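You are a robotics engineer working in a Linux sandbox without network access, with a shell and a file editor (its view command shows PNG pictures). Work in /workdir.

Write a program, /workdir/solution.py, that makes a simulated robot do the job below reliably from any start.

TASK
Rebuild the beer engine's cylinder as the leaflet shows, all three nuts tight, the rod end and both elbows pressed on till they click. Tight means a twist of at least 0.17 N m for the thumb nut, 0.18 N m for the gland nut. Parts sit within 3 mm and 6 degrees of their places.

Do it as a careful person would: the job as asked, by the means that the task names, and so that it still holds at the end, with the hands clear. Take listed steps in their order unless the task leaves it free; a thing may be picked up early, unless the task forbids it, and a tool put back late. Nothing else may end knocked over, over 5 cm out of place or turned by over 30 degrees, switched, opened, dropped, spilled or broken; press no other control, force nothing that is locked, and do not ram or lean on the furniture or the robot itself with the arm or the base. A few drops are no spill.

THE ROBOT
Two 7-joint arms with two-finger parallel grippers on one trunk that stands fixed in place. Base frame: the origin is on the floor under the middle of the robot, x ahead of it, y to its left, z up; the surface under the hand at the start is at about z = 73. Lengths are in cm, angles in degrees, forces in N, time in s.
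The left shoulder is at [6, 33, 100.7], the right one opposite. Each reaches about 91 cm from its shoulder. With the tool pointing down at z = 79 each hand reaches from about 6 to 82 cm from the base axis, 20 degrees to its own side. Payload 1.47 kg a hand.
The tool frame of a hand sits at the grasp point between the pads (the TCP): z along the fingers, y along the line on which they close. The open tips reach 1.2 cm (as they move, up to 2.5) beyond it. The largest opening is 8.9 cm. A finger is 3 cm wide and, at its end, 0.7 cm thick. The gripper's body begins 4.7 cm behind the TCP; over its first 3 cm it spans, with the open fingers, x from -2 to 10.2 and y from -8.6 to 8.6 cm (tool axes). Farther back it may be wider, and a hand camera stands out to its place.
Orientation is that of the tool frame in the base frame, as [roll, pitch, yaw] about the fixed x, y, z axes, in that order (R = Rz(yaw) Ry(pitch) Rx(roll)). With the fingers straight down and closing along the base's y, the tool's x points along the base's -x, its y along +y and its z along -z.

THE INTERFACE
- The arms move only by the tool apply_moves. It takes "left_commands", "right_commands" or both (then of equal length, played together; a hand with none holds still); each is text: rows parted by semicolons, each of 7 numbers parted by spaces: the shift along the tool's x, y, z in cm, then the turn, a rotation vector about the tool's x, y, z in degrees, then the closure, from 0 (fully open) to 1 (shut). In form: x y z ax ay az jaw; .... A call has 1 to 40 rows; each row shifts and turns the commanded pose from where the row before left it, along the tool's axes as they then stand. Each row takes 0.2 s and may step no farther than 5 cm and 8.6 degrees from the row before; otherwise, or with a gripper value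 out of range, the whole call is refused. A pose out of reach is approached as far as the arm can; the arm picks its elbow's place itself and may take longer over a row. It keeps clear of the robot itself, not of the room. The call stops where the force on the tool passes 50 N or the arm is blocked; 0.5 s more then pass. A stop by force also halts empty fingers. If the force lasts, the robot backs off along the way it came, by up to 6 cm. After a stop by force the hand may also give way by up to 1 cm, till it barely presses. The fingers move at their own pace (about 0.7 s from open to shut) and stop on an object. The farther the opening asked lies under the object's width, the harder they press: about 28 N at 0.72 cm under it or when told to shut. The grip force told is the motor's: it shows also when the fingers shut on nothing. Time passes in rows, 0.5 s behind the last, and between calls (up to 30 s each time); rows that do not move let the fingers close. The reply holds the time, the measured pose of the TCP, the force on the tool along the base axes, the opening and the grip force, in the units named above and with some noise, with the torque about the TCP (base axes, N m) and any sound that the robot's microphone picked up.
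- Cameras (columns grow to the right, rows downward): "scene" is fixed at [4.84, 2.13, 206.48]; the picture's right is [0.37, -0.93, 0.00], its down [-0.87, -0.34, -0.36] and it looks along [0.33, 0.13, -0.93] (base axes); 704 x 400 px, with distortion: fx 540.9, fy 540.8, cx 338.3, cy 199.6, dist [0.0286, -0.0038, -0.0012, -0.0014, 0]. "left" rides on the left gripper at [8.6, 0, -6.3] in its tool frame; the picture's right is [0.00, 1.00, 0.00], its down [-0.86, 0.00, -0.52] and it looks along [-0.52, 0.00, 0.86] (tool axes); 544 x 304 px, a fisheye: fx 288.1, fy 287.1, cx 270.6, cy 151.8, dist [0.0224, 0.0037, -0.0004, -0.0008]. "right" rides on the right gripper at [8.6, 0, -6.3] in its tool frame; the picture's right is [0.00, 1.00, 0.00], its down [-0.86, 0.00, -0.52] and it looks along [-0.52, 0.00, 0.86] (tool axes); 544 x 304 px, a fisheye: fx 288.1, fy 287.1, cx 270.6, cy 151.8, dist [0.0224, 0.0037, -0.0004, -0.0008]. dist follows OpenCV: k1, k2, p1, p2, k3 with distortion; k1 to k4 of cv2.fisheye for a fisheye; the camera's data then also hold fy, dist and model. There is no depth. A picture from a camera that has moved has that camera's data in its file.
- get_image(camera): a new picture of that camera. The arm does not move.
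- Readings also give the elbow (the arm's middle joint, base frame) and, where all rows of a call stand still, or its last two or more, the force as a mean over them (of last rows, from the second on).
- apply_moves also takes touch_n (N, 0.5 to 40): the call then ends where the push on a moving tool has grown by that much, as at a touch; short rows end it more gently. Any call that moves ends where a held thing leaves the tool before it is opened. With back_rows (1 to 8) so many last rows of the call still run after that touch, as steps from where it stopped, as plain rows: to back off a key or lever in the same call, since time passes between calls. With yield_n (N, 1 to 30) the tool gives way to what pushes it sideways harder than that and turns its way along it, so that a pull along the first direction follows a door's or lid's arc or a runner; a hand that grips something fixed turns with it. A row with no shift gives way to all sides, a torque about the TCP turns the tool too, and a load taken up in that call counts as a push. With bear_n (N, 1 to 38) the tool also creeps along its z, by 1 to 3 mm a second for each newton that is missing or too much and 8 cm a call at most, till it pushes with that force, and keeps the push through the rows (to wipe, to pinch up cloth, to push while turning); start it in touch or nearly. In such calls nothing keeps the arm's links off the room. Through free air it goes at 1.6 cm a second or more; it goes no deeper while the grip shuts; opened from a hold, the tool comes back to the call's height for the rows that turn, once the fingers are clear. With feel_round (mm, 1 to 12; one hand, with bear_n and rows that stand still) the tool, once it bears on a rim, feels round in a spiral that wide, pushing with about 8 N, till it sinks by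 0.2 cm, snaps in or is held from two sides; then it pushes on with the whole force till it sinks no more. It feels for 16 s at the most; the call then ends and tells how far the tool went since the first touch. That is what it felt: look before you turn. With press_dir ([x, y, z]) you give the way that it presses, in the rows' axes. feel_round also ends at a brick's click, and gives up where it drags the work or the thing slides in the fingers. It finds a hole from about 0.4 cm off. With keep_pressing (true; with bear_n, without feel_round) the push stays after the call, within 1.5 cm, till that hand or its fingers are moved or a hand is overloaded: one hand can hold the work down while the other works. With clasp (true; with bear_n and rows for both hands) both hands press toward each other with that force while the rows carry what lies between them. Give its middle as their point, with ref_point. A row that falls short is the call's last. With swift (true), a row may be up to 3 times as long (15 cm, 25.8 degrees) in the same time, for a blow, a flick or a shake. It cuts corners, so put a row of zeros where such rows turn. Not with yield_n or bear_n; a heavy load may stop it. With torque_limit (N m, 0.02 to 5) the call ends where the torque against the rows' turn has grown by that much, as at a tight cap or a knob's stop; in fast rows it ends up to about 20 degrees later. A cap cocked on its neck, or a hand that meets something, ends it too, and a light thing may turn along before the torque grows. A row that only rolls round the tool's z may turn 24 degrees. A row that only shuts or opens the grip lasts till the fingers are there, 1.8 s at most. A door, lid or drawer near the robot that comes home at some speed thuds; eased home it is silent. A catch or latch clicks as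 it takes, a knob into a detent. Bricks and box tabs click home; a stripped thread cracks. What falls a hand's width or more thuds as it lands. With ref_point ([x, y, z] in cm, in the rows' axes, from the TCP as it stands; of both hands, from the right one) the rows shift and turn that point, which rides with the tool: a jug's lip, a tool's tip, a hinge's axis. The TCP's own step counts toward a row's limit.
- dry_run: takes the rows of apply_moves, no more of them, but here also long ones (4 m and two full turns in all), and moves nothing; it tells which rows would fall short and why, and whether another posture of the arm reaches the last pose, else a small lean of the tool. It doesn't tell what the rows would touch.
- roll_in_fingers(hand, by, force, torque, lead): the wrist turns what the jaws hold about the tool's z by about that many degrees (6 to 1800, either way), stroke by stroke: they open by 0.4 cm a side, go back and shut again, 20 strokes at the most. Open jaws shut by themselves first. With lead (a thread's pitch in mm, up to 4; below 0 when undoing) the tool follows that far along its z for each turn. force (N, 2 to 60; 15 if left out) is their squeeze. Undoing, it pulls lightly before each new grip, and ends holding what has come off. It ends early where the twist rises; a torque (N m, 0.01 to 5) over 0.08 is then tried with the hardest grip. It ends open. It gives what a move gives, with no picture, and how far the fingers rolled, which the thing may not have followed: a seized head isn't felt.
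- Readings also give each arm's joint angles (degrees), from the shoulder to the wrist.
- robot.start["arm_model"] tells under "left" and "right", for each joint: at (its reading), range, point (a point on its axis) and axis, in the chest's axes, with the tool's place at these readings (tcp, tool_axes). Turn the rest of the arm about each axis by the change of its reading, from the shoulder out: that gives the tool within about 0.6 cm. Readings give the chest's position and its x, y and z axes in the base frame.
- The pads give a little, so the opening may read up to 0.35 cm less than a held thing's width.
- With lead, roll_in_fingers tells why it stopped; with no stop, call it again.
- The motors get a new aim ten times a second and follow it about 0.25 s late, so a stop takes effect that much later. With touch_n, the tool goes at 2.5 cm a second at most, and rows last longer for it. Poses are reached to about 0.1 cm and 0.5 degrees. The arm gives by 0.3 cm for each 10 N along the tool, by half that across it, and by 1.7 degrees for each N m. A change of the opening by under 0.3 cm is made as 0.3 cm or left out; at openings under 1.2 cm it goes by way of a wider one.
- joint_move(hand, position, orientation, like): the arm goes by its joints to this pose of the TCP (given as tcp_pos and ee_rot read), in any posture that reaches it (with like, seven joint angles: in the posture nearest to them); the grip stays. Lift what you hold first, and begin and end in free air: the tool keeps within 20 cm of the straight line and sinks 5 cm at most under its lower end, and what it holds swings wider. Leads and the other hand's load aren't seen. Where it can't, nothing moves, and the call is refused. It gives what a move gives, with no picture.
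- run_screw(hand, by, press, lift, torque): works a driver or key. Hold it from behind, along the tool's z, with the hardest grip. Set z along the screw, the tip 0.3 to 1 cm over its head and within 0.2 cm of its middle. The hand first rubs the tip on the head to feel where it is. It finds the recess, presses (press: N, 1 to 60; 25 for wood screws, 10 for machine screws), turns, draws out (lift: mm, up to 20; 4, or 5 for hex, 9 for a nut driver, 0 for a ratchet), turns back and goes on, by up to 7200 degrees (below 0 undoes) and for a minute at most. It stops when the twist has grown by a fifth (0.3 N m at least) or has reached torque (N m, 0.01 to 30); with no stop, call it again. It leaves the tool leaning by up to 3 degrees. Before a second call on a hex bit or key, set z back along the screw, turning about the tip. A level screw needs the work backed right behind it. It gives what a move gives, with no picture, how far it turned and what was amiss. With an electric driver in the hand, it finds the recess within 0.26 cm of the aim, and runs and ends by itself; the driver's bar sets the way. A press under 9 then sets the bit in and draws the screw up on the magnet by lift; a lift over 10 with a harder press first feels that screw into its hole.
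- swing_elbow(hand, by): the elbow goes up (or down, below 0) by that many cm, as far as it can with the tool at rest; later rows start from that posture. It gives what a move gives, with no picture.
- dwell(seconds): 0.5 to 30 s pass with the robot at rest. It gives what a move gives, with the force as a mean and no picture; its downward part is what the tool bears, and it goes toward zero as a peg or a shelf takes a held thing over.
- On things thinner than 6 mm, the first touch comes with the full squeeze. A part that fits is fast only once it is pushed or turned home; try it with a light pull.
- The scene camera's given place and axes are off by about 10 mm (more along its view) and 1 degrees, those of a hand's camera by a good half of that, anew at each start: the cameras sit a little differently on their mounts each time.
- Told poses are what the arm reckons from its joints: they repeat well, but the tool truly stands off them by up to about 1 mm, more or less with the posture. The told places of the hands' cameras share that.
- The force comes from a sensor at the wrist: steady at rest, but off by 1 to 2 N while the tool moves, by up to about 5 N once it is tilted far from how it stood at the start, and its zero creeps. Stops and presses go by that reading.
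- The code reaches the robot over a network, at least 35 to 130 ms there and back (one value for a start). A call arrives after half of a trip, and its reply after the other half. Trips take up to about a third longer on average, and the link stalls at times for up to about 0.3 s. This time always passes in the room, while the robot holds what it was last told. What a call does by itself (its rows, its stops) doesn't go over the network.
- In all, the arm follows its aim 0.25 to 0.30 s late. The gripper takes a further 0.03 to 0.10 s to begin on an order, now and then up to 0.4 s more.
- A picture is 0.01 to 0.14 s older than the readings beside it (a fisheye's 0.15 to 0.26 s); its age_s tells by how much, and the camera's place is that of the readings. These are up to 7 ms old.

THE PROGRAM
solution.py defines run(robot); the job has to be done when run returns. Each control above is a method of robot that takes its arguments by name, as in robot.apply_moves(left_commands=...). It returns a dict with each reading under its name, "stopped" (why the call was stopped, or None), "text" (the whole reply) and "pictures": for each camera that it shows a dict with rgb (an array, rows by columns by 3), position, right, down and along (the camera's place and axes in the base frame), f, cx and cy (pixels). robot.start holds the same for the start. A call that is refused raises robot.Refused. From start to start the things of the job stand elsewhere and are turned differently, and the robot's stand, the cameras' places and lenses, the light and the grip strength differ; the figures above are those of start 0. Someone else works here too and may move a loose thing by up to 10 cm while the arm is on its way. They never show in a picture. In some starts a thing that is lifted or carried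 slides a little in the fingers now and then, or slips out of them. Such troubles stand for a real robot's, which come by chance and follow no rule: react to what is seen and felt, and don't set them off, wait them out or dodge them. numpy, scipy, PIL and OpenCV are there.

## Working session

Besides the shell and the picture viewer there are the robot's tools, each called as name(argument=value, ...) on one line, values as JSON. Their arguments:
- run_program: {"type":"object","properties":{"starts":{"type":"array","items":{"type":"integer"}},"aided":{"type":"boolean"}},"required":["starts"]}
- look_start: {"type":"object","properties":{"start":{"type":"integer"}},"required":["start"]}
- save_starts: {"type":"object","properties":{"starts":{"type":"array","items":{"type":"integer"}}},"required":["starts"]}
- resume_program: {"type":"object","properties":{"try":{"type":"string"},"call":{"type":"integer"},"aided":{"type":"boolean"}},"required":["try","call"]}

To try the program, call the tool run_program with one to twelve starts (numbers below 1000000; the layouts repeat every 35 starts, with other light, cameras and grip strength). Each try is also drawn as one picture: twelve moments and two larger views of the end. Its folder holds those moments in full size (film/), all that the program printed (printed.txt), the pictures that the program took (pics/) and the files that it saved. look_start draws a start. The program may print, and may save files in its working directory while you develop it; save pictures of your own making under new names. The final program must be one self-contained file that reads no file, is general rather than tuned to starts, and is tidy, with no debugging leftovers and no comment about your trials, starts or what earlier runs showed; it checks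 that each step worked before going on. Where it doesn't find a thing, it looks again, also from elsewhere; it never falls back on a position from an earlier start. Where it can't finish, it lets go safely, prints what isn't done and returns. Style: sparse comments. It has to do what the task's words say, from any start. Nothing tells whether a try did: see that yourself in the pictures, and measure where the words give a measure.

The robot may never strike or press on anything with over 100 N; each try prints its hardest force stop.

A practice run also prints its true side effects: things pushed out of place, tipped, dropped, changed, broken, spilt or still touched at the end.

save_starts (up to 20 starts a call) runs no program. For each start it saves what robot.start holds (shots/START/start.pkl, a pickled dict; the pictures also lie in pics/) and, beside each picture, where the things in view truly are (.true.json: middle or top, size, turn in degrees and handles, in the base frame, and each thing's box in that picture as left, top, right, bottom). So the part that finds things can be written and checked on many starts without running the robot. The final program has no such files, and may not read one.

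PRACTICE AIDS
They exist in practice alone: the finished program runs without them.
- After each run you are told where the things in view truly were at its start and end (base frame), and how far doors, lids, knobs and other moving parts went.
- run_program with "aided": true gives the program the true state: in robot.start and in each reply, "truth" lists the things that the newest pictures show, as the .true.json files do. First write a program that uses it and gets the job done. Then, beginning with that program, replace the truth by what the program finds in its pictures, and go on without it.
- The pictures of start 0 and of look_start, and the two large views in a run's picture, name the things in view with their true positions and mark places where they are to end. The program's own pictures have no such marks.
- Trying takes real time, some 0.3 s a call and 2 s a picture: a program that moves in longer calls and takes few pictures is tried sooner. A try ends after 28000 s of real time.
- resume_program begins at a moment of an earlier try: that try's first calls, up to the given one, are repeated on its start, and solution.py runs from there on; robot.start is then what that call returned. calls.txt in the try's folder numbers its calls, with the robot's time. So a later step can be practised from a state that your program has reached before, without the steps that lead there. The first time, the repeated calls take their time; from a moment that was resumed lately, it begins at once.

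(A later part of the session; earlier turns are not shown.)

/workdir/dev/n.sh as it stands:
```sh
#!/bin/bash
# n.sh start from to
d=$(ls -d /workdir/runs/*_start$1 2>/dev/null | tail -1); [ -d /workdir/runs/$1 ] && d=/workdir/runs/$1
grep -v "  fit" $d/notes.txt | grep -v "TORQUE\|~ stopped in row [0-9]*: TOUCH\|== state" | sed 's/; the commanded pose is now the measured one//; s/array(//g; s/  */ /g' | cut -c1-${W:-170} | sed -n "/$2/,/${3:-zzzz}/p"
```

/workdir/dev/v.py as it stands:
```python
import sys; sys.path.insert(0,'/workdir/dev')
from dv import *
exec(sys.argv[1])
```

run_program(starts=[1042,1047,1048,1049,1018,1019,1023,1024,1025,1039,1041,1046], aided=true)

```text
start 1042: the program ran to its end; ended at 1448 s after 750 calls; force stops 9, the hardest at 72 N; side effects: none; picture: runs/038_start1042/film.png
truly, at the start (base frame, cm): inlet valve middle [44.7, -15.6, 74.4], turned 30.0 degrees; barrel seal middle [66.7, 22.4, 73.3], turned 95.0 degrees; barrel seal middle [43.2, 29.7, 73.3], turned 156.0 degrees; cylinder barrel middle [54.8, 26.1, 78.9], turned -136.0 degrees; piston middle [59.9, 34.1, 83.5], turned 176.0 degrees; piston flap middle [46.9, 13.6, 73.4], turned 23.0 degrees; top end middle [55.5, -8.8, 75.2], turned -152.0 degrees; rod seal middle [46.0, 3.3, 73.5], turned -88.0 degrees; thumb nut middle [61.1, -23.1, 73.9], turned -26.0 degrees; thumb nut middle [55.8, -20.1, 73.9], turned -144.0 degrees; gland nut middle [72.1, -10.1, 74.0], turned 179.0 degrees; rod end middle [49.9, 5.6, 73.9], turned 121.0 degrees; inlet elbow middle [37.4, -12.4, 73.7], turned 11.0 degrees; outlet elbow middle [37.9, 31.1, 74.6], turned -164.0 degrees
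truly, at the end (base frame, cm): barrel seal middle [60.8, 7.1, 76.6], turned 21.0 degrees; cylinder barrel middle [60.8, 7.1, 82.2], turned 127.0 degrees; piston middle [60.9, 7.1, 86.7], turned 150.0 degrees; piston flap middle [60.9, 7.2, 79.4], turned -9.0 degrees; top end middle [59.4, 7.0, 90.3], turned -90.0 degrees; rod seal middle [60.8, 7.0, 96.6], turned -75.0 degrees; thumb nut middle [60.8, 2.0, 90.4], turned 19.0 degrees; thumb nut middle [60.8, 12.0, 90.4], turned -50.0 degrees; gland nut middle [72.1, -10.1, 74.0], turned 179.0 degrees; rod end middle [49.9, 5.6, 73.9], turned 121.0 degrees; inlet elbow middle [37.4, -12.4, 73.7], turned 11.0 degrees; outlet elbow middle [37.9, 31.1, 74.6], turned -164.0 degrees; blue stopper middle [51.3, -63.5, 76.4], turned 90.0 degrees
barrel: the barrel has left the fingers
barrel: the barrel has left the fingers
upper_seal: the barrel seal does not sit right
rod_seal: the rod seal has left the fingers
rod_seal: the rod seal has caught on the rod's tip
rod_seal: the left hand was stopped on its way: stopped in row 5 (left hand): the force on the tool passed its limit at 59 N (the readings are from after the stop); the commanded pose is now the measured one
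rod_seal: the left hand was stopped on its way: stopped in row 3 (left hand): the force on the tool passed its limit at 67 N (the readings are from after the stop); the commanded pose is now the measured one
rod_seal: the left hand was stopped on its way: stopped in row 3 (left hand): the force on the tool passed its limit at 72 N (the readings are from after the stop); the commanded pose is now the measured one
rod_seal: the left hand was stopped on its way: stopped in row 3 (left hand): the force on the tool passed its limit at 70 N (the readings are from after the stop); the commanded pose is now the measured one
rod_seal: the left hand was stopped on its way: stopped in row 3 (left hand): the force on the tool passed its limit at 61 N (the readings are from after the stop); the commanded pose is now the measured one
rod_seal: the left hand was stopped on its way: stopped in row 3 (left hand): the force on the tool passed its limit at 70 N (the readings are from after the stop); the commanded pose is now the measured one
rod_seal: the left hand was stopped on its way: stopped in row 3 (left hand): the force on the tool passed its limit at 71 N (the readings are from after the stop); the commanded pose is now the measured one
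NOT DONE rod_seal
real 1881 cpu 156

start 1047: the program ran to its end; ended at 1300 s after 764 calls; force stops 1, the hardest at 50 N; side effects: none; picture: runs/038_start1047/film.png
truly, at the start (base frame, cm): inlet valve middle [61.7, 32.9, 75.0], turned -52.0 degrees; barrel seal middle [42.8, 29.6, 73.3], turned 94.0 degrees; barrel seal middle [38.5, 56.8, 73.3], turned -110.0 degrees; cylinder barrel middle [52.6, 64.6, 78.9], turned 137.0 degrees; piston middle [45.9, 73.5, 83.5], turned -129.0 degrees; piston flap middle [46.8, 52.2, 73.4], turned -65.0 degrees; top end middle [62.9, 18.1, 75.2], turned 9.0 degrees; rod seal middle [31.9, 58.5, 73.5], turned -78.0 degrees; thumb nut middle [43.4, 45.9, 73.9], turned -21.0 degrees; thumb nut middle [41.3, 22.7, 73.9], turned -28.0 degrees; gland nut middle [50.4, 22.9, 74.0], turned -176.0 degrees; rod end middle [47.1, 17.7, 73.9], turned 158.0 degrees; inlet elbow middle [33.1, 17.5, 73.7], turned 106.0 degrees; outlet elbow middle [30.1, 62.9, 73.7], turned -98.0 degrees
truly, at the end (base frame, cm): barrel seal middle [55.8, 37.0, 76.6], turned 168.0 degrees; cylinder barrel middle [55.7, 37.0, 82.2], turned 167.0 degrees; piston middle [55.8, 36.9, 86.7], turned -175.0 degrees; top end middle [54.4, 37.0, 90.3], turned -90.0 degrees; thumb nut middle [55.8, 42.0, 90.4], turned 173.0 degrees; thumb nut middle [55.8, 32.0, 90.4], turned -121.0 degrees; gland nut middle [55.9, 37.0, 92.4], turned -108.0 degrees; rod end middle [55.9, 36.9, 97.8], turned -120.0 degrees; inlet elbow middle [49.3, 37.0, 76.8], turned -90.0 degrees; outlet elbow middle [50.5, 36.9, 90.1], turned -88.0 degrees; green stopper middle [46.3, -45.5, 76.4], turned 90.0 degrees; red stopper middle [46.3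, -39.5, 76.4], turned 90.0 degrees; blue stopper middle [46.3, -33.5, 76.4], turned 90.0 degrees; red decanter middle [55.3, -36.0, 79.7], turned 90.0 degrees
all done
real 2071 cpu 74

start 1048: the program ran to its end; ended at 1692 s after 902 calls; force stops 0; side effects: none; picture: runs/038_start1048/film.png
truly, at the start (base frame, cm): inlet valve middle [49.0, 11.8, 74.4], turned 56.0 degrees; barrel seal middle [60.0, 19.5, 73.3], turned 93.0 degrees; barrel seal middle [42.6, 28.5, 73.3], turned 175.0 degrees; cylinder barrel middle [35.3, 12.9, 78.9], turned -92.0 degrees; piston middle [59.1, 11.9, 83.5], turned 3.0 degrees; piston flap middle [68.4, 11.6, 73.4], turned -69.0 degrees; top end middle [61.2, -22.2, 75.2], turned 52.0 degrees; rod seal middle [44.0, 17.4, 73.5], turned -109.0 degrees; thumb nut middle [49.8, -20.6, 73.9], turned -86.0 degrees; thumb nut middle [44.0, -14.4, 73.9], turned -33.0 degrees; gland nut middle [42.5, -2.8, 74.0], turned 157.0 degrees; rod end middle [42.1, -27.3, 73.9], turned -70.0 degrees; inlet elbow middle [62.0, 3.9, 74.4], turned 35.0 degrees; outlet elbow middle [63.6, -3.2, 73.7], turned -24.0 degrees
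truly, at the end (base frame, cm): barrel seal middle [55.9, -3.0, 76.5], turned 17.0 degrees; cylinder barrel middle [56.0, -3.0, 82.1], turned -96.0 degrees; piston middle [56.0, -3.0, 86.7], turned -16.0 degrees; top end middle [54.4, -3.0, 90.3], turned -90.0 degrees; thumb nut middle [55.8, -8.0, 90.4], turned -157.0 degrees; thumb nut middle [55.8, 2.0, 90.4], turned 30.0 degrees; gland nut middle [55.9, -3.0, 92.4], turned 129.0 degrees; rod end middle [55.9, -3.0, 97.8], turned -180.0 degrees; inlet elbow middle [49.3, -3.0, 76.8], turned -88.0 degrees; outlet elbow middle [50.5, -2.9, 90.1], turned -89.0 degrees
all done
real 2474 cpu 193

start 1049: the program ran to its end; ended at 1461 s after 793 calls; force stops 0; side effects: none; picture: runs/038_start1049/film.png
truly, at the start (base frame, cm): inlet valve middle [47.0, 42.8, 74.4], turned 88.0 degrees; barrel seal middle [64.5, 32.4, 73.3], turned 2.0 degrees; barrel seal middle [43.5, 12.2, 73.3], turned -145.0 degrees; cylinder barrel middle [65.8, 18.2, 78.9], turned -132.0 degrees; piston middle [43.4, 48.7, 83.5], turned -131.0 degrees; piston flap middle [35.9, 28.6, 73.4], turned 43.0 degrees; top end middle [55.7, -7.5, 75.2], turned -174.0 degrees; rod seal middle [48.5, 22.8, 73.5], turned 104.0 degrees; thumb nut middle [65.6, 4.2, 73.9], turned 128.0 degrees; thumb nut middle [43.7, 19.9, 73.9], turned 121.0 degrees; gland nut middle [41.0, 0.3, 74.0], turned 45.0 degrees; rod end middle [43.4, -9.9, 73.9], turned 167.0 degrees; inlet elbow middle [50.6, 28.1, 73.7], turned 40.0 degrees; outlet elbow middle [50.2, 4.9, 74.3], turned 103.0 degrees
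truly, at the end (base frame, cm): barrel seal middle [55.9, 12.0, 76.5], turned 173.0 degrees; cylinder barrel middle [55.9, 12.0, 82.1], turned 179.0 degrees; piston middle [55.9, 12.0, 86.7], turned 169.0 degrees; top end middle [54.4, 12.0, 90.3], turned -90.0 degrees; thumb nut middle [55.8, 7.0, 90.4], turned 177.0 degrees; thumb nut middle [55.8, 17.0, 90.4], turned 117.0 degrees; gland nut middle [55.9, 12.0, 92.4], turned 63.0 degrees; rod end middle [55.9, 12.0, 97.8], turned -60.0 degrees; inlet elbow middle [49.3, 12.0, 76.8], turned -88.0 degrees; outlet elbow middle [50.5, 11.9, 90.1], turned -88.0 degrees; blue stopper middle [46.3, -58.5, 76.4], turned 90.0 degrees; red stopper middle [46.3, -64.5, 76.4], turned 90.0 degrees; red decanter middle [55.3, -61.0, 79.7], turned 90.0 degrees
all done
real 2107 cpu 130

start 1018: the program ran to its end; ended at 3811 s after 1841 calls; force stops 0; side effects: none; picture: runs/038_start1018/film.png
truly, at the start (base frame, cm): inlet valve middle [47.4, -0.5, 75.0], turned 146.0 degrees; barrel seal middle [47.5, 8.5, 73.3], turned -67.0 degrees; barrel seal middle [38.1, 25.1, 73.3], turned 81.0 degrees; cylinder barrel middle [62.2, 28.1, 78.9], turned 26.0 degrees; piston middle [63.7, -2.4, 83.5], turned -145.0 degrees; piston flap middle [29.8, 5.4, 73.4], turned 6.0 degrees; top end middle [58.1, -26.2, 75.2], turned -110.0 degrees; rod seal middle [65.6, 8.1, 73.5], turned 85.0 degrees; thumb nut middle [60.6, -13.5, 73.9], turned -75.0 degrees; thumb nut middle [38.5, -19.5, 73.9], turned 151.0 degrees; gland nut middle [39.7, -26.9, 74.0], turned 27.0 degrees; rod end middle [40.8, -35.5, 73.9], turned -149.0 degrees; inlet elbow middle [45.8, -19.7, 73.7], turned 33.0 degrees; outlet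 elbow middle [27.1, 5.7, 74.2], turned 170.0 degrees
truly, at the end (base frame, cm): barrel seal middle [50.7, -8.1, 76.5], turned -115.0 degrees; barrel seal middle [50.7, -8.1, 87.8], turned -83.0 degrees; cylinder barrel middle [50.6, -8.1, 82.1], turned -50.0 degrees; piston middle [50.7, -8.1, 86.7], turned -149.0 degrees; piston flap middle [50.6, -8.2, 79.4], turned -26.0 degrees; top end middle [49.3, -8.0, 90.3], turned -89.0 degrees; rod seal middle [65.6, 8.1, 73.5], turned 85.0 degrees; thumb nut middle [50.8, -3.0, 90.5], turned -35.0 degrees; thumb nut middle [38.5, -19.5, 73.9], turned 151.0 degrees; gland nut middle [39.7, -26.9, 74.0], turned 27.0 degrees; rod end middle [40.8, -35.5, 73.9], turned -149.0 degrees; inlet elbow middle [45.8, -19.7, 73.7], turned 33.0 degrees; outlet elbow middle [34.8, 13.9, 73.7], turned 121.0 degrees
second_nut: the thumb nut could not be taken
second_nut: the thumb nut could not be taken
second_nut: the thumb nut could not be taken
second_nut: the thumb nut could not be taken
second_nut: the thumb nut could not be taken
second_nut: dev time cap
second_nut: dev time cap
second_nut: dev time cap
second_nut: dev time cap
NOT DONE second_nut
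SystemError: dev time cap
real 3286 cpu 407

start 1019: the program ran to its end; ended at 795 s after 394 calls; force stops 0; side effects: none; picture: runs/038_start1019/film.png
truly, at the start (base frame, cm): inlet valve middle [48.8, -31.8, 74.4], turned 110.0 degrees; barrel seal middle [47.5, 11.3, 73.3], turned -67.0 degrees; barrel seal middle [60.0, 32.8, 73.3], turned -138.0 degrees; cylinder barrel middle [49.0, 37.6, 78.9], turned 39.0 degrees; piston middle [64.7, 16.0, 83.5], turned -22.0 degrees; piston flap middle [53.1, 20.4, 73.4], turned -9.0 degrees; top end middle [70.1, -21.6, 75.2], turned 77.0 degrees; rod seal middle [52.6, 26.3, 73.5], turned 135.0 degrees; thumb nut middle [49.0, -20.8, 73.9], turned 12.0 degrees; thumb nut middle [58.4, -18.0, 73.9], turned -140.0 degrees; gland nut middle [65.4, 7.7, 74.0], turned 80.0 degrees; rod end middle [52.3, -15.4, 73.9], turned -47.0 degrees; inlet elbow middle [56.1, -33.6, 73.7], turned -49.0 degrees; outlet elbow middle [54.0, 3.0, 74.3], turned -78.0 degrees
truly, at the end (base frame, cm): inlet valve middle [60.8, -3.0, 76.3], turned 169.0 degrees; barrel seal middle [58.3, -2.1, 77.3], turned -130.0 degrees; barrel seal middle [60.0, 32.8, 73.3], turned -138.0 degrees; cylinder barrel middle [49.0, 37.6, 78.9], turned 39.0 degrees; piston middle [64.7, 16.0, 83.5], turned -22.0 degrees; piston flap middle [53.1, 20.4, 73.4], turned -9.0 degrees; top end middle [70.1, -21.6, 75.2], turned 77.0 degrees; rod seal middle [52.6, 26.3, 73.5], turned 135.0 degrees; thumb nut middle [49.0, -20.8, 73.9], turned 12.0 degrees; thumb nut middle [58.4, -18.0, 73.9], turned -140.0 degrees; gland nut middle [65.4, 7.7, 74.0], turned 80.0 degrees; rod end middle [52.3, -15.4, 73.9], turned -47.0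 degrees; inlet elbow middle [56.1, -33.6, 73.7], turned -49.0 degrees; outlet elbow middle [54.0, 3.0, 74.3], turned -78.0 degrees
lower_seal: the barrel seal has left the fingers
lower_seal: not found: barrel seal
lower_seal: not found: barrel seal
lower_seal: not found: barrel seal
lower_seal: not found: barrel seal
lower_seal: not found: barrel seal
lower_seal: not found: barrel seal
lower_seal: not found: barrel seal
lower_seal: not found: barrel seal
NOT DONE lower_seal
real 780 cpu 68

start 1023: the program ran to its end; ended at 1971 s after 1026 calls; force stops 0; side effects: cyl inlet on the floor; picture: runs/038_start1023/film.png
truly, at the start (base frame, cm): inlet valve middle [47.9, 17.5, 74.4], turned 31.0 degrees; barrel seal middle [54.1, 35.6, 73.3], turned 137.0 degrees; barrel seal middle [50.0, 24.8, 73.3], turned 38.0 degrees; cylinder barrel middle [66.6, 39.6, 78.9], turned -30.0 degrees; piston middle [45.4, 37.1, 83.5], turned -91.0 degrees; piston flap middle [42.3, 30.4, 73.4], turned -167.0 degrees; top end middle [65.6, -5.6, 75.2], turned -54.0 degrees; rod seal middle [54.3, 42.2, 73.5], turned 87.0 degrees; thumb nut middle [54.7, -15.2, 73.9], turned -69.0 degrees; thumb nut middle [36.6, 1.0, 73.9], turned -15.0 degrees; gland nut middle [43.3, -3.7, 74.0], turned -149.0 degrees; rod end middle [53.3, -0.9, 73.9], turned -52.0 degrees; inlet elbow middle [67.8, 19.5, 73.9], turned 58.0 degrees; outlet elbow middle [36.2, -8.4, 73.7], turned -86.0 degrees
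truly, at the end (base frame, cm): piston middle [60.8, 12.0, 86.7], turned -105.0 degrees; top end middle [59.4, 12.0, 90.3], turned -90.0 degrees; thumb nut middle [60.8, 7.0, 90.4], turned -138.0 degrees; thumb nut middle [60.8, 17.0, 90.4], turned 104.0 degrees; gland nut middle [60.9, 12.0, 92.4], turned -129.0 degrees; rod end middle [53.3, -0.9, 73.9], turned -52.0 degrees; inlet elbow middle [9.6, 23.4, 0.7], turned 51.0 degrees; outlet elbow middle [36.2, -8.4, 73.7], turned -86.0 degrees; blue stopper middle [51.3, -58.5, 76.4], turned 90.0 degrees; red stopper middle [51.3, -64.5, 76.4], turned 90.0 degrees
lower_seal: the barrel seal has left the fingers
inlet_elbow: not found: inlet elbow
inlet_elbow: not found: inlet elbow
inlet_elbow: not found: inlet elbow
inlet_elbow: not found: inlet elbow
inlet_elbow: not found: inlet elbow
inlet_elbow: not found: inlet elbow
inlet_elbow: not found: inlet elbow
inlet_elbow: not found: inlet elbow
inlet_elbow: not found: inlet elbow
NOT DONE inlet_elbow
real 2446 cpu 200

start 1024: the program ran to its end; ended at 1451 s after 795 calls; force stops 0; side effects: none; picture: runs/038_start1024/film.png
truly, at the start (base frame, cm): inlet valve middle [52.4, 32.2, 74.4], turned 177.0 degrees; barrel seal middle [68.6, 27.5, 73.3], turned 130.0 degrees; barrel seal middle [54.6, 25.3, 73.3], turned -157.0 degrees; cylinder barrel middle [77.7, 26.5, 78.9], turned -81.0 degrees; piston middle [68.2, 47.5, 83.5], turned 180.0 degrees; piston flap middle [54.1, 8.9, 73.4], turned -68.0 degrees; top end middle [58.5, -7.0, 75.2], turned -110.0 degrees; rod seal middle [76.9, 32.8, 73.5], turned 118.0 degrees; thumb nut middle [43.7, -1.0, 73.9], turned 174.0 degrees; thumb nut middle [46.7, -14.4, 73.9],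 turned -128.0 degrees; gland nut middle [70.9, -6.2, 74.0], turned -43.0 degrees; rod end middle [45.5, -5.4, 73.9], turned 170.0 degrees; inlet elbow middle [41.0, 38.5, 73.7], turned -176.0 degrees; outlet elbow middle [75.8, 16.7, 73.7], turned -45.0 degrees
truly, at the end (base frame, cm): barrel seal middle [65.9, 12.0, 76.5], turned 101.0 degrees; cylinder barrel middle [65.9, 12.1, 82.1], turned -172.0 degrees; piston middle [65.9, 12.1, 86.7], turned 151.0 degrees; top end middle [64.4, 12.0, 90.3], turned -90.0 degrees; thumb nut middle [65.8, 17.0, 90.4], turned -88.0 degrees; thumb nut middle [65.8, 7.0, 90.4], turned 162.0 degrees; gland nut middle [65.9, 12.0, 92.4], turned -38.0 degrees; rod end middle [65.9, 12.0, 97.8], turned -120.0 degrees; inlet elbow middle [59.3, 12.0, 76.8], turned -89.0 degrees; outlet elbow middle [60.5, 12.0, 90.1], turned -90.0 degrees
all done
real 2239 cpu 102

start 1025: the program ran to its end; ended at 1866 s after 1008 calls; force stops 0; side effects: none; picture: runs/038_start1025/film.png
truly, at the start (base frame, cm): inlet valve middle [52.0, 17.0, 74.4], turned 132.0 degrees; barrel seal middle [36.2, 34.8, 73.3], turned -23.0 degrees; barrel seal middle [47.4, 25.7, 73.3], turned -82.0 degrees; cylinder barrel middle [56.3, 29.2, 78.9], turned -68.0 degrees; piston middle [59.7, 19.0, 83.5], turned 103.0 degrees; piston flap middle [56.1, 7.4, 73.4], turned -14.0 degrees; top end middle [56.5, -18.5, 75.2], turned -172.0 degrees; rod seal middle [69.6, -2.0, 73.5], turned 39.0 degrees; thumb nut middle [42.4, -7.8, 73.9], turned 64.0 degrees; thumb nut middle [68.3, -12.8, 73.9], turned -138.0 degrees; gland nut middle [33.3, -23.5, 74.0], turned -118.0 degrees; rod end middle [44.2, -14.9, 73.9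], turned 161.0 degrees; inlet elbow middle [42.6, -22.8, 73.7], turned 126.0 degrees; outlet elbow middle [58.6, 7.6, 73.9], turned 56.0 degrees
truly, at the end (base frame, cm): barrel seal middle [55.8, -2.9, 76.5], turned -157.0 degrees; cylinder barrel middle [55.9, -2.9, 82.1], turned -99.0 degrees; top end middle [54.4, -3.0, 90.3], turned -90.0 degrees; thumb nut middle [55.8, 2.0, 90.4], turned 85.0 degrees; thumb nut middle [55.8, -8.0, 90.4], turned -79.0 degrees; gland nut middle [55.9, -3.0, 92.4], turned -81.0 degrees; rod end middle [55.9, -3.0, 97.8], turned 120.0 degrees; inlet elbow middle [49.3, -3.0, 76.8], turned -89.0 degrees; outlet elbow middle [50.5, -3.0, 90.1], turned -89.0 degrees
barrel: the barrel has left the fingers
upper_seal: the barrel seal has left the fingers
all done
real 2619 cpu 159

start 1039: the program ran to its end; ended at 1583 s after 885 calls; force stops 0; side effects: none; picture: runs/038_start1039/film.png
truly, at the start (base frame, cm): inlet valve middle [48.5, 21.6, 74.4], turned 118.0 degrees; barrel seal middle [51.2, 28.6, 73.3], turned 154.0 degrees; barrel seal middle [65.1, 24.3, 73.3], turned 128.0 degrees; cylinder barrel middle [71.8, 11.0, 78.9], turned 41.0 degrees; piston middle [42.0, 30.8, 83.5], turned -78.0 degrees; piston flap middle [57.4, 38.4, 73.4], turned 146.0 degrees; top end middle [63.7, -12.0, 75.2], turned 17.0 degrees; rod seal middle [55.1, 20.2, 73.5], turned -45.0 degrees; thumb nut middle [74.1, 3.8, 73.9], turned 74.0 degrees; thumb nut middle [46.9, 7.4, 73.9], turned -30.0 degrees; gland nut middle [44.4, -19.4, 74.0], turned 23.0 degrees; rod end middle [61.2, -2.4, 73.9], turned -87.0 degrees; inlet elbow middle [36.0, 30.9, 73.7], turned -72.0 degrees; outlet elbow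 middle [48.8, 31.1, 74.1], turned 143.0 degrees
truly, at the end (base frame, cm): barrel seal middle [60.8, 7.0, 76.5], turned 51.0 degrees; cylinder barrel middle [60.8, 7.1, 82.2], turned -19.0 degrees; piston middle [60.8, 7.0, 86.7], turned -108.0 degrees; top end middle [59.4, 7.0, 90.3], turned -90.0 degrees; thumb nut middle [60.8, 2.0, 90.4], turned 28.0 degrees; thumb nut middle [60.8, 12.0, 90.4], turned -16.0 degrees; gland nut middle [60.9, 7.0, 92.4], turned 41.0 degrees; rod end middle [60.8, 7.0, 97.8], turned -105.0 degrees; inlet elbow middle [54.3, 7.0, 76.8], turned -88.0 degrees; outlet elbow middle [55.5, 7.1, 90.1], turned -92.0 degrees; blue stopper middle [51.3, -63.5, 76.4], turned 90.0 degrees
all done
real 2333 cpu 108

start 1041: the program ran to its end; ended at 1311 s after 743 calls; force stops 4, the hardest at 77 N; side effects: none; picture: runs/038_start1041/film.png
truly, at the start (base frame, cm): inlet valve middle [62.0, 13.6, 74.4], turned 175.0 degrees; barrel seal middle [50.3, 10.7, 73.3], turned -58.0 degrees; barrel seal middle [51.9, 22.3, 73.3], turned 15.0 degrees; cylinder barrel middle [53.6, 36.5, 78.9], turned -63.0 degrees; piston middle [68.0, 8.7, 83.5], turned 19.0 degrees; piston flap middle [66.0, 28.4, 73.4], turned 115.0 degrees; top end middle [76.2, -21.2, 75.2], turned 141.0 degrees; rod seal middle [41.4, 20.4, 73.5], turned 166.0 degrees; thumb nut middle [47.9, -32.2, 73.9], turned -27.0 degrees; thumb nut middle [49.7, -22.8, 73.9], turned 68.0 degrees; gland nut middle [52.4, 0.5, 74.0], turned 27.0 degrees; rod end middle [55.2, -21.4, 73.9], turned 18.0 degrees; inlet elbow middle [55.4, -11.4, 73.7], turned 105.0 degrees; outlet elbow middle [42.8, 20.4, 73.7], turned 148.0 degrees
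truly, at the end (base frame, cm): barrel seal middle [65.8, -3.0, 76.5], turned -87.0 degrees; cylinder barrel middle [65.8, -2.9, 82.2], turned -154.0 degrees; piston middle [65.9, -3.0, 86.7], turned 26.0 degrees; top end middle [64.4, -3.0, 90.3], turned -90.0 degrees; rod seal middle [65.9, -2.8, 97.1], turned 148.0 degrees; thumb nut middle [65.8, -8.0, 90.4], turned 27.0 degrees; thumb nut middle [65.8, 2.0, 90.4], turned 112.0 degrees; gland nut middle [52.4, 0.5, 74.0], turned 27.0 degrees; rod end middle [55.2, -21.4, 73.9], turned 18.0 degrees; inlet elbow middle [55.4, -11.4, 73.7], turned 105.0 degrees; outlet elbow middle [42.9, 20.5, 73.7], turned 145.0 degrees
rod_seal: the rod seal has caught on the rod's tip
rod_seal: the right hand was stopped on its way: stopped in row 4 (right hand): the force on the tool passed its limit at 63 N (the readings are from after the stop); the commanded pose is now the measured one
rod_seal: the right hand was stopped on its way: stopped in row 3 (right hand): the force on the tool passed its limit at 60 N (the readings are from after the stop); the commanded pose is now the measured one
rod_seal: the right hand was stopped on its way: stopped in row 3 (right hand): the force on the tool passed its limit at 66 N (the readings are from after the stop); the commanded pose is now the measured one
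rod_seal: the rod seal has left the fingers
rod_seal: the rod seal has caught on the rod's tip
rod_seal: the rod seal has left the fingers
rod_seal: not found: rod seal
rod_seal: not found: rod seal
NOT DONE rod_seal
real 1799 cpu 100

start 1046: the program ran to its end; ended at 1965 s after 1067 calls; force stops 0; side effects: none; picture: runs/038_start1046/film.png
truly, at the start (base frame, cm): inlet valve middle [52.8, 5.4, 75.2], turned -142.0 degrees; barrel seal middle [54.2, 19.3, 73.3], turned 89.0 degrees; barrel seal middle [46.6, 20.8, 73.3], turned 91.0 degrees; cylinder barrel middle [52.0, -8.9, 78.9], turned 24.0 degrees; piston middle [63.9, 27.1, 83.5], turned -20.0 degrees; piston flap middle [51.7, 4.8, 73.4], turned -87.0 degrees; top end middle [56.3, -27.2, 75.2], turned 83.0 degrees; rod seal middle [71.1, 11.2, 73.5], turned 105.0 degrees; thumb nut middle [60.2, 15.6, 73.9], turned 92.0 degrees; thumb nut middle [68.1, -18.7, 73.9], turned -91.0 degrees; gland nut middle [43.7, -23.8, 74.0], turned -42.0 degrees; rod end middle [45.2, -12.8, 73.9], turned 71.0 degrees; inlet elbow middle [72.7, -13.2, 73.7], turned -12.0 degrees; outlet elbow middle [41.1, -7.2, 73.7], turned 53.0 degrees
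truly, at the end (base frame, cm): barrel seal middle [65.9, -2.9, 76.5], turned 14.0 degrees; cylinder barrel middle [65.9, -3.0, 82.2], turned 53.0 degrees; piston middle [65.8, -3.0, 86.7], turned -45.0 degrees; piston flap middle [65.8, -3.0, 79.4], turned -75.0 degrees; top end middle [64.4, -3.0, 90.3], turned -90.0 degrees; thumb nut middle [65.8, -8.0, 90.4], turned 94.0 degrees; thumb nut middle [65.8, 2.0, 90.4], turned -25.0 degrees; gland nut middle [65.9, -3.0, 92.4], turned 27.0 degrees; rod end middle [65.8, -3.0, 97.8], turned 133.0 degrees; inlet elbow middle [59.3, -3.0, 76.8], turned -92.0 degrees; outlet elbow middle [60.5, -3.0, 90.1], turned -88.0 degrees
upper_seal: no way to press the barrel seal
all done
real 2708 cpu 175
```

```bash
cd /workdir && W=170 dev/n.sh 1042 "# rod_seal" "zzz" | grep -v '!!' | head -26; echo; W=170 dev/n.sh 1041 "# rod_seal" "zzz" | grep -v '!!' | head -40; echo; grep -n "passed its limit" runs/038_start1047/notes.txt | cut -c1-100
```

```text
[647] # rod_seal
[647] move rod seal left p0 w1.8 s2.9 
[656] close True 1.44 4.8 err [-0.09 -0.01 -0. ] tilt 0/0
[658] ~ heard: thud, thud | stopped in row 26: the held thing left the tool
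[658] trouble the rod seal has left the fingers
[683] sought [('rod seal', [-17.6, -10.6, 0.5]), 0, '(-17.7,-10.6,0.0-1.0 y-106 t180)')] merit 0.92 n 82
[683] move rod seal left p0 w1.8 s3.1 
[691] close True 1.48 4.9 err [ 0.03 -0. -0. ] tilt 180/0
[694] hold err [ 0.01 -0.03 0.06] tilt 180/0
[699] lower 4.89 [0.15 0.26 0.1 ] err [ 0.04 -0.03 -0. ] tilt 179/0
[710] press True 0.33:3 0.33:7 0.29:10 -0.07:10 -0.04:14 -0.12:17 -0.29:18 -0.42:19 -0.61:19 -0.64:5 -0.64:1 err [-0.09 -0. 0.48] tilt 165/0
[711] lower 3.91 [ 2.45 -1.24 0.2 ] err [-0.09 -0.01 0.48] tilt 165/0
[712] hold err [-0.09 -0.02 0.48] tilt 165/0
[727] press False 3.91:6 3.91:13 3.89:18 3.88:22 3.86:24 3.83:26 3.80:28 3.75:29 3.68:30 3.61:6 3.61:1 3.61:-0 3.61:-0 3.61:-0 err [-0.06 0.09 0.58] tilt 170/0
[727] trouble the rod seal has caught on the rod's tip
[730] ~ stopped in row 5: the force on the tool passed its limit at 59 N (the readings are from after the stop)
[730] trouble the left hand was stopped on its way: stopped in row 5 (left hand): the force on the tool passed its limit at 59 N (the readings are from after the stop)
[732] ~ stopped in row 3: the force on the tool passed its limit at 67 N (the readings are from after the stop)
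[732] trouble the left hand was stopped on its way: stopped in row 3 (left hand): the force on the tool passed its limit at 67 N (the readings are from after the stop)
[734] ~ stopped in row 3: the force on the tool passed its limit at 72 N (the readings are from after the stop)
[734] trouble the left hand was stopped on its way: stopped in row 3 (left hand): the force on the tool passed its limit at 72 N (the readings are from after the stop)
[736] ~ stopped in row 3: the force on the tool passed its limit at 70 N (the readings are from after the stop)
[736] trouble the left hand was stopped on its way: stopped in row 3 (left hand): the force on the tool passed its limit at 70 N (the readings are from after the stop)
[738] ~ stopped in row 3: the force on the tool passed its limit at 61 N (the readings are from after the stop)
[738] trouble the left hand was stopped on its way: stopped in row 3 (left hand): the force on the tool passed its limit at 61 N (the readings are from after the stop)
[740] ~ stopped in row 3: the force on the tool passed its limit at 70 N (the readings are from after the stop)

[541] # rod_seal
[541] move rod seal right p30 w1.8 s1.5 
[551] close False 2.83 0.0 
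[551] move rod seal right p40 w1.8 s1.3 
[559] close True 1.4 3.4 err [ 0.08 0.05 -0.05] tilt 1/4
[562] hold err [ 0.08 0.02 -0.05] tilt 4/0
[565] lower 4.87 [ 0.34 0.6 -1.32] err [ 0.12 -0.13 0.09] tilt 5/0
[576] press True 0.28:2 0.10:3 -0.04:5 -0.16:7 -0.31:9 -0.32:12 -0.34:14 -0.38:18 -0.44:20 -0.43:6 -0.44:3 err [ 0.24 -0.13 0.45] tilt 20/0
[577] lower 4.11 [0.14 0.5 1.28] err [ 0.24 -0.15 0.45] tilt 20/0
[578] hold err [ 0.24 -0.15 0.45] tilt 20/0
[595] press False 4.11:6 4.12:11 4.10:16 4.09:21 4.09:23 4.08:26 4.07:28 4.07:30 4.07:29 4.06:32 4.09:9 4.10:3 4.11:1 4.11:0 4.11:-0 4.11:0 err [ 0.2 -0.17 0.35] tilt 20/
[595] trouble the rod seal has caught on the rod's tip
[598] ~ stopped in row 4: the force on the tool passed its limit at 63 N (the readings are from after the stop)
[598] trouble the right hand was stopped on its way: stopped in row 4 (right hand): the force on the tool passed its limit at 63 N (the readings are from after the stop)
[600] ~ stopped in row 3: the force on the tool passed its limit at 60 N (the readings are from after the stop)
[600] trouble the right hand was stopped on its way: stopped in row 3 (right hand): the force on the tool passed its limit at 60 N (the readings are from after the stop)
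[602] ~ stopped in row 3: the force on the tool passed its limit at 66 N (the readings are from after the stop)
[602] trouble the right hand was stopped on its way: stopped in row 3 (right hand): the force on the tool passed its limit at 66 N (the readings are from after the stop)
[604] ~ stopped in row 3: the force on the tool passed its limit at 77 N (the readings are from after the stop)
[604] trouble the rod seal has left the fingers
[611] seated rod seal (0.2,0.1,23.2-25.1 y145 t26) saw ([-0.06, 0.04, 4.46]), 'tilt 1 yaw -0.0') merit 0.40 n 199
[618] close True 1.68 10.8 err [ 0.12 -0.07 0.2 ] tilt 25/0
[619] lower 4.52 [-0.08 0.13 0.3 ] err [ 0.22 -0.03 0.18] tilt 25/0
[633] press False 4.51:5 4.49:10 4.48:16 4.47:20 4.47:22 4.46:25 4.46:27 4.45:29 4.44:30 4.44:10 4.46:3 4.46:2 4.46:1 err [0.15 0.01 0.14] tilt 23/0
[633] trouble the rod seal has caught on the rod's tip
[636] ~ stopped in row 3: the held thing left the tool
[636] trouble the rod seal has left the fingers
[712] trouble not found: rod seal
[742] trouble not found: rod seal

964:[758]   ~ heard: snap | stopped in row 3: the force on the tool passed its limit at 50 N (the re
```

```bash
cd /workdir && for d in runs/034_* runs/035_* runs/038_*; do echo -n "$(basename $d | cut -c10-) "; W=300 dev/n.sh $(basename $d) "# rod_seal" "# gland" | grep -E "move|lower|press|feel" | head -4 | sed -E 's/^\[[0-9]+\] //; s/rod seal //; s/w[0-9.]+ s[0-9.]+//; s/move //; s/lower ([-0-9.]+) \[[^]]*\]/L\1/' | awk '{ if ($1=="press") {m=0; for(i=3;i<=NF;i++){ if (index($i,":")) {split($i,a,":"); if(a[2]+0>m)m=a[2]+0; l=a[1]}}; printf "| P%s..%s max%d t%s ", $3, l, m, $NF} else if ($1=="feel") printf "FEEL "; else printf "%s ", $0}'; echo; done | sed 's/ err / /g; s/ tilt / t/g' | cut -c1-150
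```

```text
11 left p10   left p10   L4.74 [ 0.13 -0.01 0.1 ] t6/0 | P4.71:4..4.21 max30 t25/0 
13 left p10   L4.77 [ 0.02 -0.03 0.09] t4/0 | P4.60:3..-0.18 max20 t4/0 
14 left p10   L4.77 [-0.01 -0.08 0.1 ] t6/0 | P4.75:4..-0.13 max21 t5/0 
16 left p0   L4.82 [ 0.06 -0.11 0.03] t2/0 | P4.61:3..-0.16 max25 t2/0 
17 left p0   L4.83 [ 0.05 -0.03 0.05] t1/0 | P4.79:4..-0.05 max29 t1/0 
18 right p0   L4.87 [ 0.08 -0.07 -0.01] t0/0 | P0.32:3..-0.66 max14 t0/0 L3.89 [ 0.08 -0.05 -0.03] t0/0 
19 left p0   L4.84 [-0.03 0.12 0.03] t0/0 | P4.84:4..-0.02 max25 t0/0 
21 left p0   L4.83 [-0.02 -0.09 0.04] t1/0 | P4.70:3..-0.16 max31 t1/0 
22 left p0   L4.89 [ 0.05 -0. -0.09] t4/0 | P0.08:-0..-0.56 max7 t4/0 L3.89 [ 0.08 -0.06 -0.09] t4/0 
5 left p10   L4.87 [ 0.06 -0.02 0.01] t1/0 | P0.27:3..-0.83 max11 t1/0 L3.74 [ 0.04 -0.03 0.04] t1/0 
6 left p10   L4.83 [0.09 0.06 0.02] t1/0 | P4.78:5..-0.02 max31 t5/0 
7 left p0   L4.82 [-0.01 -0.1 0.07] t7/0 | P4.79:4..-0.12 max23 t6/0 
1015 left p0   L4.91 [-0.02 0.04 -0.05] t2/1 | P0.32:4..-0.82 max15 t8/0 L3.72 [-0.12 0.05 0.04] t8/0 
1016 left p0   L4.82 [-0.04 -0.01 0.04] t0/0 | P4.74:4..-0.06 max25 t0/0 
1017 right p0   L4.89 [-0.06 -0.01 0.05] t3/0 | P0.30:4..-0.65 max11 t2/0 L3.88 [-0.05 -0.01 0.26] t2/0 
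1027 right p30   L4.83 [ 0.01 -0.01 0.07] t0/0 | P4.82:4..-0.07 max27 t3/0 
1030 left p10   L4.82 [ 0.04 -0.12 0.02] t1/0 | P4.81:4..-0.06 max31 t1/0 
1035 right p10   L4.86 [0.05 0.06 0.12] t2/0 | P0.25:3..-0.77 max16 t9/0 L3.77 [-0.04 -0.01 0.61] t9/0 
1037 left p0   L4.74 [-0.03 -0.06 -0. ] t2/0 | P4.61:4..-0.08 max19 t2/0 
1038 left p0   L4.87 [0.01 0.02 0.01] t2/0 | P0.23:3..-0.71 max10 t2/0 L3.83 [-0.02 0.07 0.05] t2/0 
1040 right p0   L5.10 [ 0.08 -0.01 -0.25] t0/0 | P0.39:4..-0.52 max13 t1/0 L4.03 [ 0.06 0.08 -0.18] t1/0 
1042 left p0   L4.87 [-0.01 -0.05 0.03] t1/0 | P0.32:3..-0.16 max16 t1/0 L4.39 [-0.01 0.04 0.01] t1/0 
1043 
1044 left p10   L4.85 [ 0.04 -0.02 0.03] t5/0 | P4.84:4..-0.04 max26 t4/0 
1018 
1019 
1023 left p10   L4.80 [0.05 0.02 0.05] t3/0 | P4.61:3..-0.11 max23 t0/0 
1024 left p10   L4.92 [ 0.09 -0.05 -0.03] t1/0 | P0.37:3..-0.63 max14 t1/0 L3.92 [ 0.06 -0.02 0.07] t1/0 
1025 left p10   L4.85 [ 0.03 -0.01 0.05] t4/0 | P0.30:3..-0.25 max23 t25/0 L4.31 [0.06 0.05 0.29] t25/0 
1039 left p0   L4.80 [-0.03 0.03 0.07] t1/0 | P4.65:3..-0.03 max17 t1/0 
1041 right p30   right p40   L4.87 [ 0.12 -0.13 0.09] t5/0 | P0.28:2..-0.44 max20 t20/0 
1042 left p0   left p0   L4.89 [ 0.04 -0.03 -0. ] t179/0 | P0.33:3..-0.64 max19 t165/0 
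1046 left p10   L4.83 [ 0.04 -0.04 0.02] t2/0 | P4.82:5..-0.10 max22 t2/0 
1047 left p0   L4.96 [ 0.04 -0.02 0.03] t3/0 | P0.24:4..-0.52 max13 t3/0 L4.03 [ 0.02 -0.03 0.06] t3/0 
1048 left p0   L4.74 [ 0.02 -0.08 -0.02] t2/0 | P4.71:3..-0.10 max30 t6/0 
1049 left p0   L4.83 [0.07 0.03 0.03] t1/0 | P4.72:5..-0.01 max31 t1/0 
```

```bash
cd /workdir && W=170 dev/n.sh 1018 "# second_nut" "zzz" | grep -v '!!' | head -12; grep -A12 "# second_nut" runs/038_start1018/notes.txt | grep fit | cut -c1-200 | head -5; echo; W=170 dev/n.sh 1019 "# lower_seal" "zzz" | grep -v '!!' | head -10; echo; W=170 dev/n.sh 1023 "# inlet" "zzz" | grep -v '!!' | head -10; python3 dev/v.py "truths(1023,'inlet elbow',0,2000)" | head -20
```

```text
[388] # second_nut
[388] move thumb nut left p0 w2.4 s4.2 
[416] sought [('thumb nut', [-12.3, -11.5, 0.9]), 0, '(-12.3,-11.5,0.0-1.8 y151 t0)')] merit 0.80 n 239
[416] move thumb nut left p0 w2.4 s4.2 
[446] sought [('thumb nut', [-12.3, -11.6, 0.9]), 0, '(-12.3,-11.5,0.0-1.8 y151 t0)')] merit 0.84 n 238
[446] move thumb nut left p0 w2.4 s4.2 
[476] sought [('thumb nut', [-12.3, -11.6, 0.9]), 0, '(-12.3,-11.5,0.0-1.8 y151 t0)')] merit 0.86 n 235
[476] move thumb nut left p0 w2.4 s4.2 
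[506] sought [('thumb nut', [-12.3, -11.6, 0.9]), 0, '(-12.3,-11.5,0.0-1.8 y151 t0)')] merit 0.86 n 235
[506] move thumb nut left p0 w2.4 s4.2 
[538] sought [('thumb nut', [-12.3, -11.6, 0.9]), 0, '(-12.3,-11.5,0.0-1.8 y151 t0)')] merit 0.89 n 242
[538] move thumb nut left p0 w2.4 s4.2 
[394]   fit resting_fit [-0.08  0.02  0.   -0.37  0.49  0.  ] n 83 share 0.39
[394]   fit resting_fit [-0.08  0.02 -0.   -0.    0.    0.  ] n 83 share 0.38
[424]   fit resting_fit [-0.05  0.02  0.   -0.31  0.23  0.  ] n 83 share 0.38
[424]   fit resting_fit [-0.05  0.02  0.   -0.    0.    0.  ] n 83 share 0.37
[454]   fit resting_fit [-0.07  0.08  0.    0.02  0.47  0.  ] n 83 share 0.37

[79] # lower_seal
[79] move barrel seal left p0 w0.9 s3.3 
[90] close True 0.92 27.5 err [0.02 0.02 0.09] tilt 0/0
[92] ~ stopped in row 19: the held thing left the tool
[92] trouble the barrel seal has left the fingers
[101] seated barrel seal (-2.4,0.9,2.9-5.8 y-130 t16) saw None merit 0.27 n 339
[101] trouble the barrel seal is not on its seat
[169] trouble not found: barrel seal
[199] trouble not found: barrel seal
[235] trouble not found: barrel seal

[625] # inlet_elbow
[625] aside inlet elbow ('left', 'lean 12 w3.3 g4.4 c0.1 s8.3') (7.1,7.4,-0.6-2.4 y58 t98)
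[625] move inlet elbow left p84 w3.3 s8.3 via [-11.8 -25.8 0.9]
[633] ~ left hand out of reach, approached as far as the arm can: row 3 (row 3: the arm is stretched; short by 1.1 cm and 0.0 degrees)
[633] close False 4.4 0.0 
[633] aside inlet elbow ('left', 'lean 12 w3.3 g4.4 c0.1 s7.6') (7.1,7.4,-0.6-2.4 y58 t98)
[633] move inlet elbow left p87 w3.3 s7.6 via [-11.8 -25.8 0.9]
[641] close True 3.25 27.1 err [-0.03 -0.01 -0.01] tilt 98/99
[644] hold err [0.01 0.02 0.03] tilt 89/90
[648] lower 0.03 [-0.12 -0.01 0.39] err [-0. 0.02 0.05] tilt 90/90
0 start [([67.8, 19.5, 73.9], 58.0, 98)]
642 apply_moves [([67.9, 19.5, 76.9], 58.0, 98)]
643 apply_moves [([50.8, -13.8, 75.5], 62.0, 89)]
645 apply_moves [([50.8, -13.9, 74.4], 61.0, 90)]
646 apply_moves [([50.9, -14.0, 74.5], 62.0, 90)]
648 apply_moves [([50.9, -14.0, 73.8], 62.0, 90)]
649 apply_moves [([50.9, -14.0, 73.7], 60.0, 90)]
664 apply_moves [([50.9, -14.0, 76.8], 60.0, 90)]
665 apply_moves [([40.0, 12.1, 78.6], -90.0, 1)]
666 get_image [([40.0, 12.0, 78.6], -90.0, 1)]
667 apply_moves [([40.0, 11.9, 77.6], -90.0, 1)]
669 apply_moves [([40.2, 11.9, 76.8], -94.0, 0)]
670 apply_moves [([40.0, 11.9, 76.2], -96.0, 9)]
671 apply_moves [([40.0, 11.9, 76.2], -97.0, 9)]
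676 apply_moves [([40.0, 11.9, 76.2], -97.0, 8)]
678 apply_moves [([40.0, 11.9, 76.2], -95.0, 8)]
680 apply_moves [([39.8, 11.8, 79.4], -95.0, 8)]
682 apply_moves [([40.0, 11.9, 78.9], -92.0, 5)]
684 apply_moves [([40.0, 11.9, 78.0], -91.0, 5)]
686 apply_moves [([40.1, 11.9, 78.0], -91.0, 5)]
```

```bash
cd /workdir && W=170 dev/n.sh 1023 "# inlet" "zzz" | grep -v '!!' | sed -n '11,26p'; python3 dev/v.py "truths(1023,'inlet elbow',686,2000); h='left' if 'left' in str(load_log(1023)[688][1].keys()) else 'right'; calls(1023,666,695,h); show_pics(1023,[666,675,677,681,683,691])" | cut -c1-170; cp /tmp/m.png /tmp/m2.png; python3 dev/v.py "show_pics(1018,[394,424])"; cp /tmp/m.png /tmp/m3.png; python3 dev/v.py "show_pics(1019,None,92,112)"; python3 -c "
import cv2,numpy as np
I=[cv2.imread('/tmp/%s.png'%n) for n in ('m2','m3','m')]; W=max(i.shape[1] for i in I)
cv2.imwrite('/tmp/mm.png',np.vstack([np.pad(i[:262],((0,4),(0,W-i.shape[1]),(0,0))) for i in I]))"
```

```text
[650] move inlet elbow right p55 w3.3 s5.1 via [-19.9 -0. 1.1]
[663] close True 3.32 22.5 err [ 0.08 -0.08 -0.01] tilt 90/90
[666] hold err [-0.05 -0.08 0.02] tilt 1/0
[669] lower 0.96 [ 0.02 -0.12 0.32] err [ 0.08 -0.12 0.02] tilt 0/0
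[670] ~ the right tool went since the first touch: [-0.13, -0.23, -0.03]
[670] feel [40.24 9.65 77.8 ] [-0.02 0.71 7.53] err [ 0.06 -0.01 0.06] tilt 9/1
[678] lower 0.34 [2.52 1.38 0.12] err [ 0.07 -0.01 0.06] tilt 8/0
[679] hold err [ 0.08 -0.17 0.31] tilt 8/13
[681] hold err [ 0.04 -0.23 0.33] tilt 8/13
[683] hold err [ 0.08 -0.12 0.41] tilt 5/0
[688] lower 0.57 [-0.05 0.06 0.28] err [ 0.08 -0.16 0.41] tilt 5/0
[690] ~ heard: thud
[690] move inlet elbow right p-34 w1.8 s1.7 
[753] trouble not found: inlet elbow
[787] trouble not found: inlet elbow
[819] trouble not found: inlet elbow
686 apply_moves [([40.1, 11.9, 78.0], -91.0, 5)]
688 apply_moves [([40.1, 11.9, 76.8], -92.0, 5)]
689 apply_moves [([27.9, 10.0, 59.8], -14.0, 161)]
690 apply_moves [([9.6, 23.4, 0.7], 51.0, 90)]
666 pic right
667 apply 2  [40.37  9.74 79.25] [179.3 -54.8 100.4] op 3.32 22.6 F [-1.4, -2.2, 0.9] M [0.09, -0.08, -0.22] 
668 apply 3  [40.37  9.74 79.26] [179.3 -54.8 100.4] op 3.32 22.6 F [-1.2, -2.4, 0.9] M [0.11, -0.06, -0.2] 
669 apply 12 {'touch_n': 3} [40.47  9.79 78.47] [179.4 -54.8 100.3] op 3.29 27.7 F [-1.3, -2.4, 1.2] M [0.11, -0.07, -0.2] STOP
670 apply 2 {'bear_n': 9, 'feel_round': 3, 'press_dir': [-0.8171, -0.006, 0.5764]} [40.24  9.65 77.8 ] [178.9 -55.6  99.5] op 3.29 27.1 F [0.9, -0.7, 11.4] M [0.31, -0.32
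671 apply 3  [40.2   9.66 77.81] [178.6 -55.4  99.2] op 3.29 27.6 F [1.9, 1.0, 7.1] M [0.29, -0.23, -0.2] 
672 apply 3  [40.2   9.66 77.81] [178.7 -55.3  99. ] op 3.29 27.6 F [2.4, 1.7, 5.1] M [0.29, -0.23, -0.24] 
673 apply 3  [40.21  9.67 77.82] [179.1 -55.2  98.7] op 3.29 27.3 F [1.2, -0.1, 4.4] M [0.25, -0.18, -0.26] 
674 apply 3  [40.21  9.67 77.83] [179.2 -55.1  98.6] op 3.29 27.8 F [1.9, 0.8, 2.3] M [0.21, -0.16, -0.24] 
675 apply 3  [40.21  9.67 77.83] [179.2 -55.1  98.6] op 3.29 27.7 F [1.8, 0.8, 2.3] M [0.21, -0.17, -0.26] 
676 apply 3  [40.21  9.68 77.83] [179.4 -55.   98.5] op 3.29 27.7 F [-0.1, -1.8, 3.7] M [0.18, -0.15, -0.26] 
677 apply 3  [40.22  9.68 77.84] [179.6 -55.   98.3] op 3.29 27.3 F [0.8, -0.9, 1.5] M [0.17, -0.13, -0.25] 
678 apply 6 {'touch_n': 3} [40.29  9.69 77.85] [179.7 -54.5 100.2] op 3.29 27.3 F [1.2, -0.9, 1.0] M [0.14, -0.16, -0.27] STOP
679 pic right
680 apply 9  [40.14  9.65 81.03] [179.9 -54.5 100.2] op 3.29 27.3 F [-1.2, -2.3, 0.8] M [0.11, -0.06, -0.2] 
681 pic right
682 apply 4  [40.29 10.11 80.94] [179.7 -41.5 102.8] op 3.29 27.7 F [-1.5, -2.0, 0.6] M [0.17, -0.13, -0.18] 
683 pic right
684 apply 2  [40.35 10.14 80.07] [179.7 -41.4 103.7] op 3.29 27.6 F [-0.9, -1.7, 0.9] M [0.11, -0.07, -0.12] 
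685 apply 2  [40.33 10.14 80.07] [179.7 -41.4 103.7] op 3.29 27.0 F [-1.0, -1.6, 0.9] M [0.09, -0.08, -0.13] 
686 apply 2  [40.44 10.14 80.06] [179.7 -41.4 103.7] op 3.29 27.5 F [-1.1, -1.5, 0.8] M [0.1, -0.09, -0.13] 
687 apply 3  [40.43 10.14 80.06] [179.7 -41.4 103.7] op 3.29 27.2 F [-0.9, -1.4, 1.0] M [0.06, -0.08, -0.11] 
688 apply 12 {'touch_n': 3} [40.41 10.16 78.84] [179.7 -41.4 103.2] op 3.29 27.6 F [-1.0, -1.4, 1.2] M [0.11, -0.08, -0.13] STOP
689 apply 1  [40.41 10.17 78.84] [179.7 -41.4 103.2] op 3.88 0.1 F [-1.0, -1.5, 1.0] M [0.08, -0.08, -0.13] 
690 apply 17 {'touch_n': 6} [41.4   5.68 84.04] [179.7 -41.4 103.2] op 3.88 0.1 F [-1.0, -1.4, 0.9] M [0.09, -0.07, -0.14] 
691 apply 1  [41.4   5.67 84.13] [179.7 -41.4 103.2] op 2.88 0.1 F [-1.1, -1.2, 0.9] M [0.07, -0.07, -0.14] 
692 apply 17  [36.27 12.07 84.26] [179.8  34.  179.8] op 2.88 0.0 F [0.6, -1.5, -0.1] M [0.21, 0.12, 0.13] 
693 pic right
694 apply 2  [36.11 12.04 84.14] [179.8  34.  179.8] op 2.88 0.0 F [0.6, -1.5, 0.0] M [0.21, 0.13, 0.12] 
695 apply 18  [ 30.11 -43.02 110.05] [180.   -0.1  69.9] op 2.88 0.0 F [0.2, 0.0, 0.5] M [0.03, 0.08, 0.01] 
```

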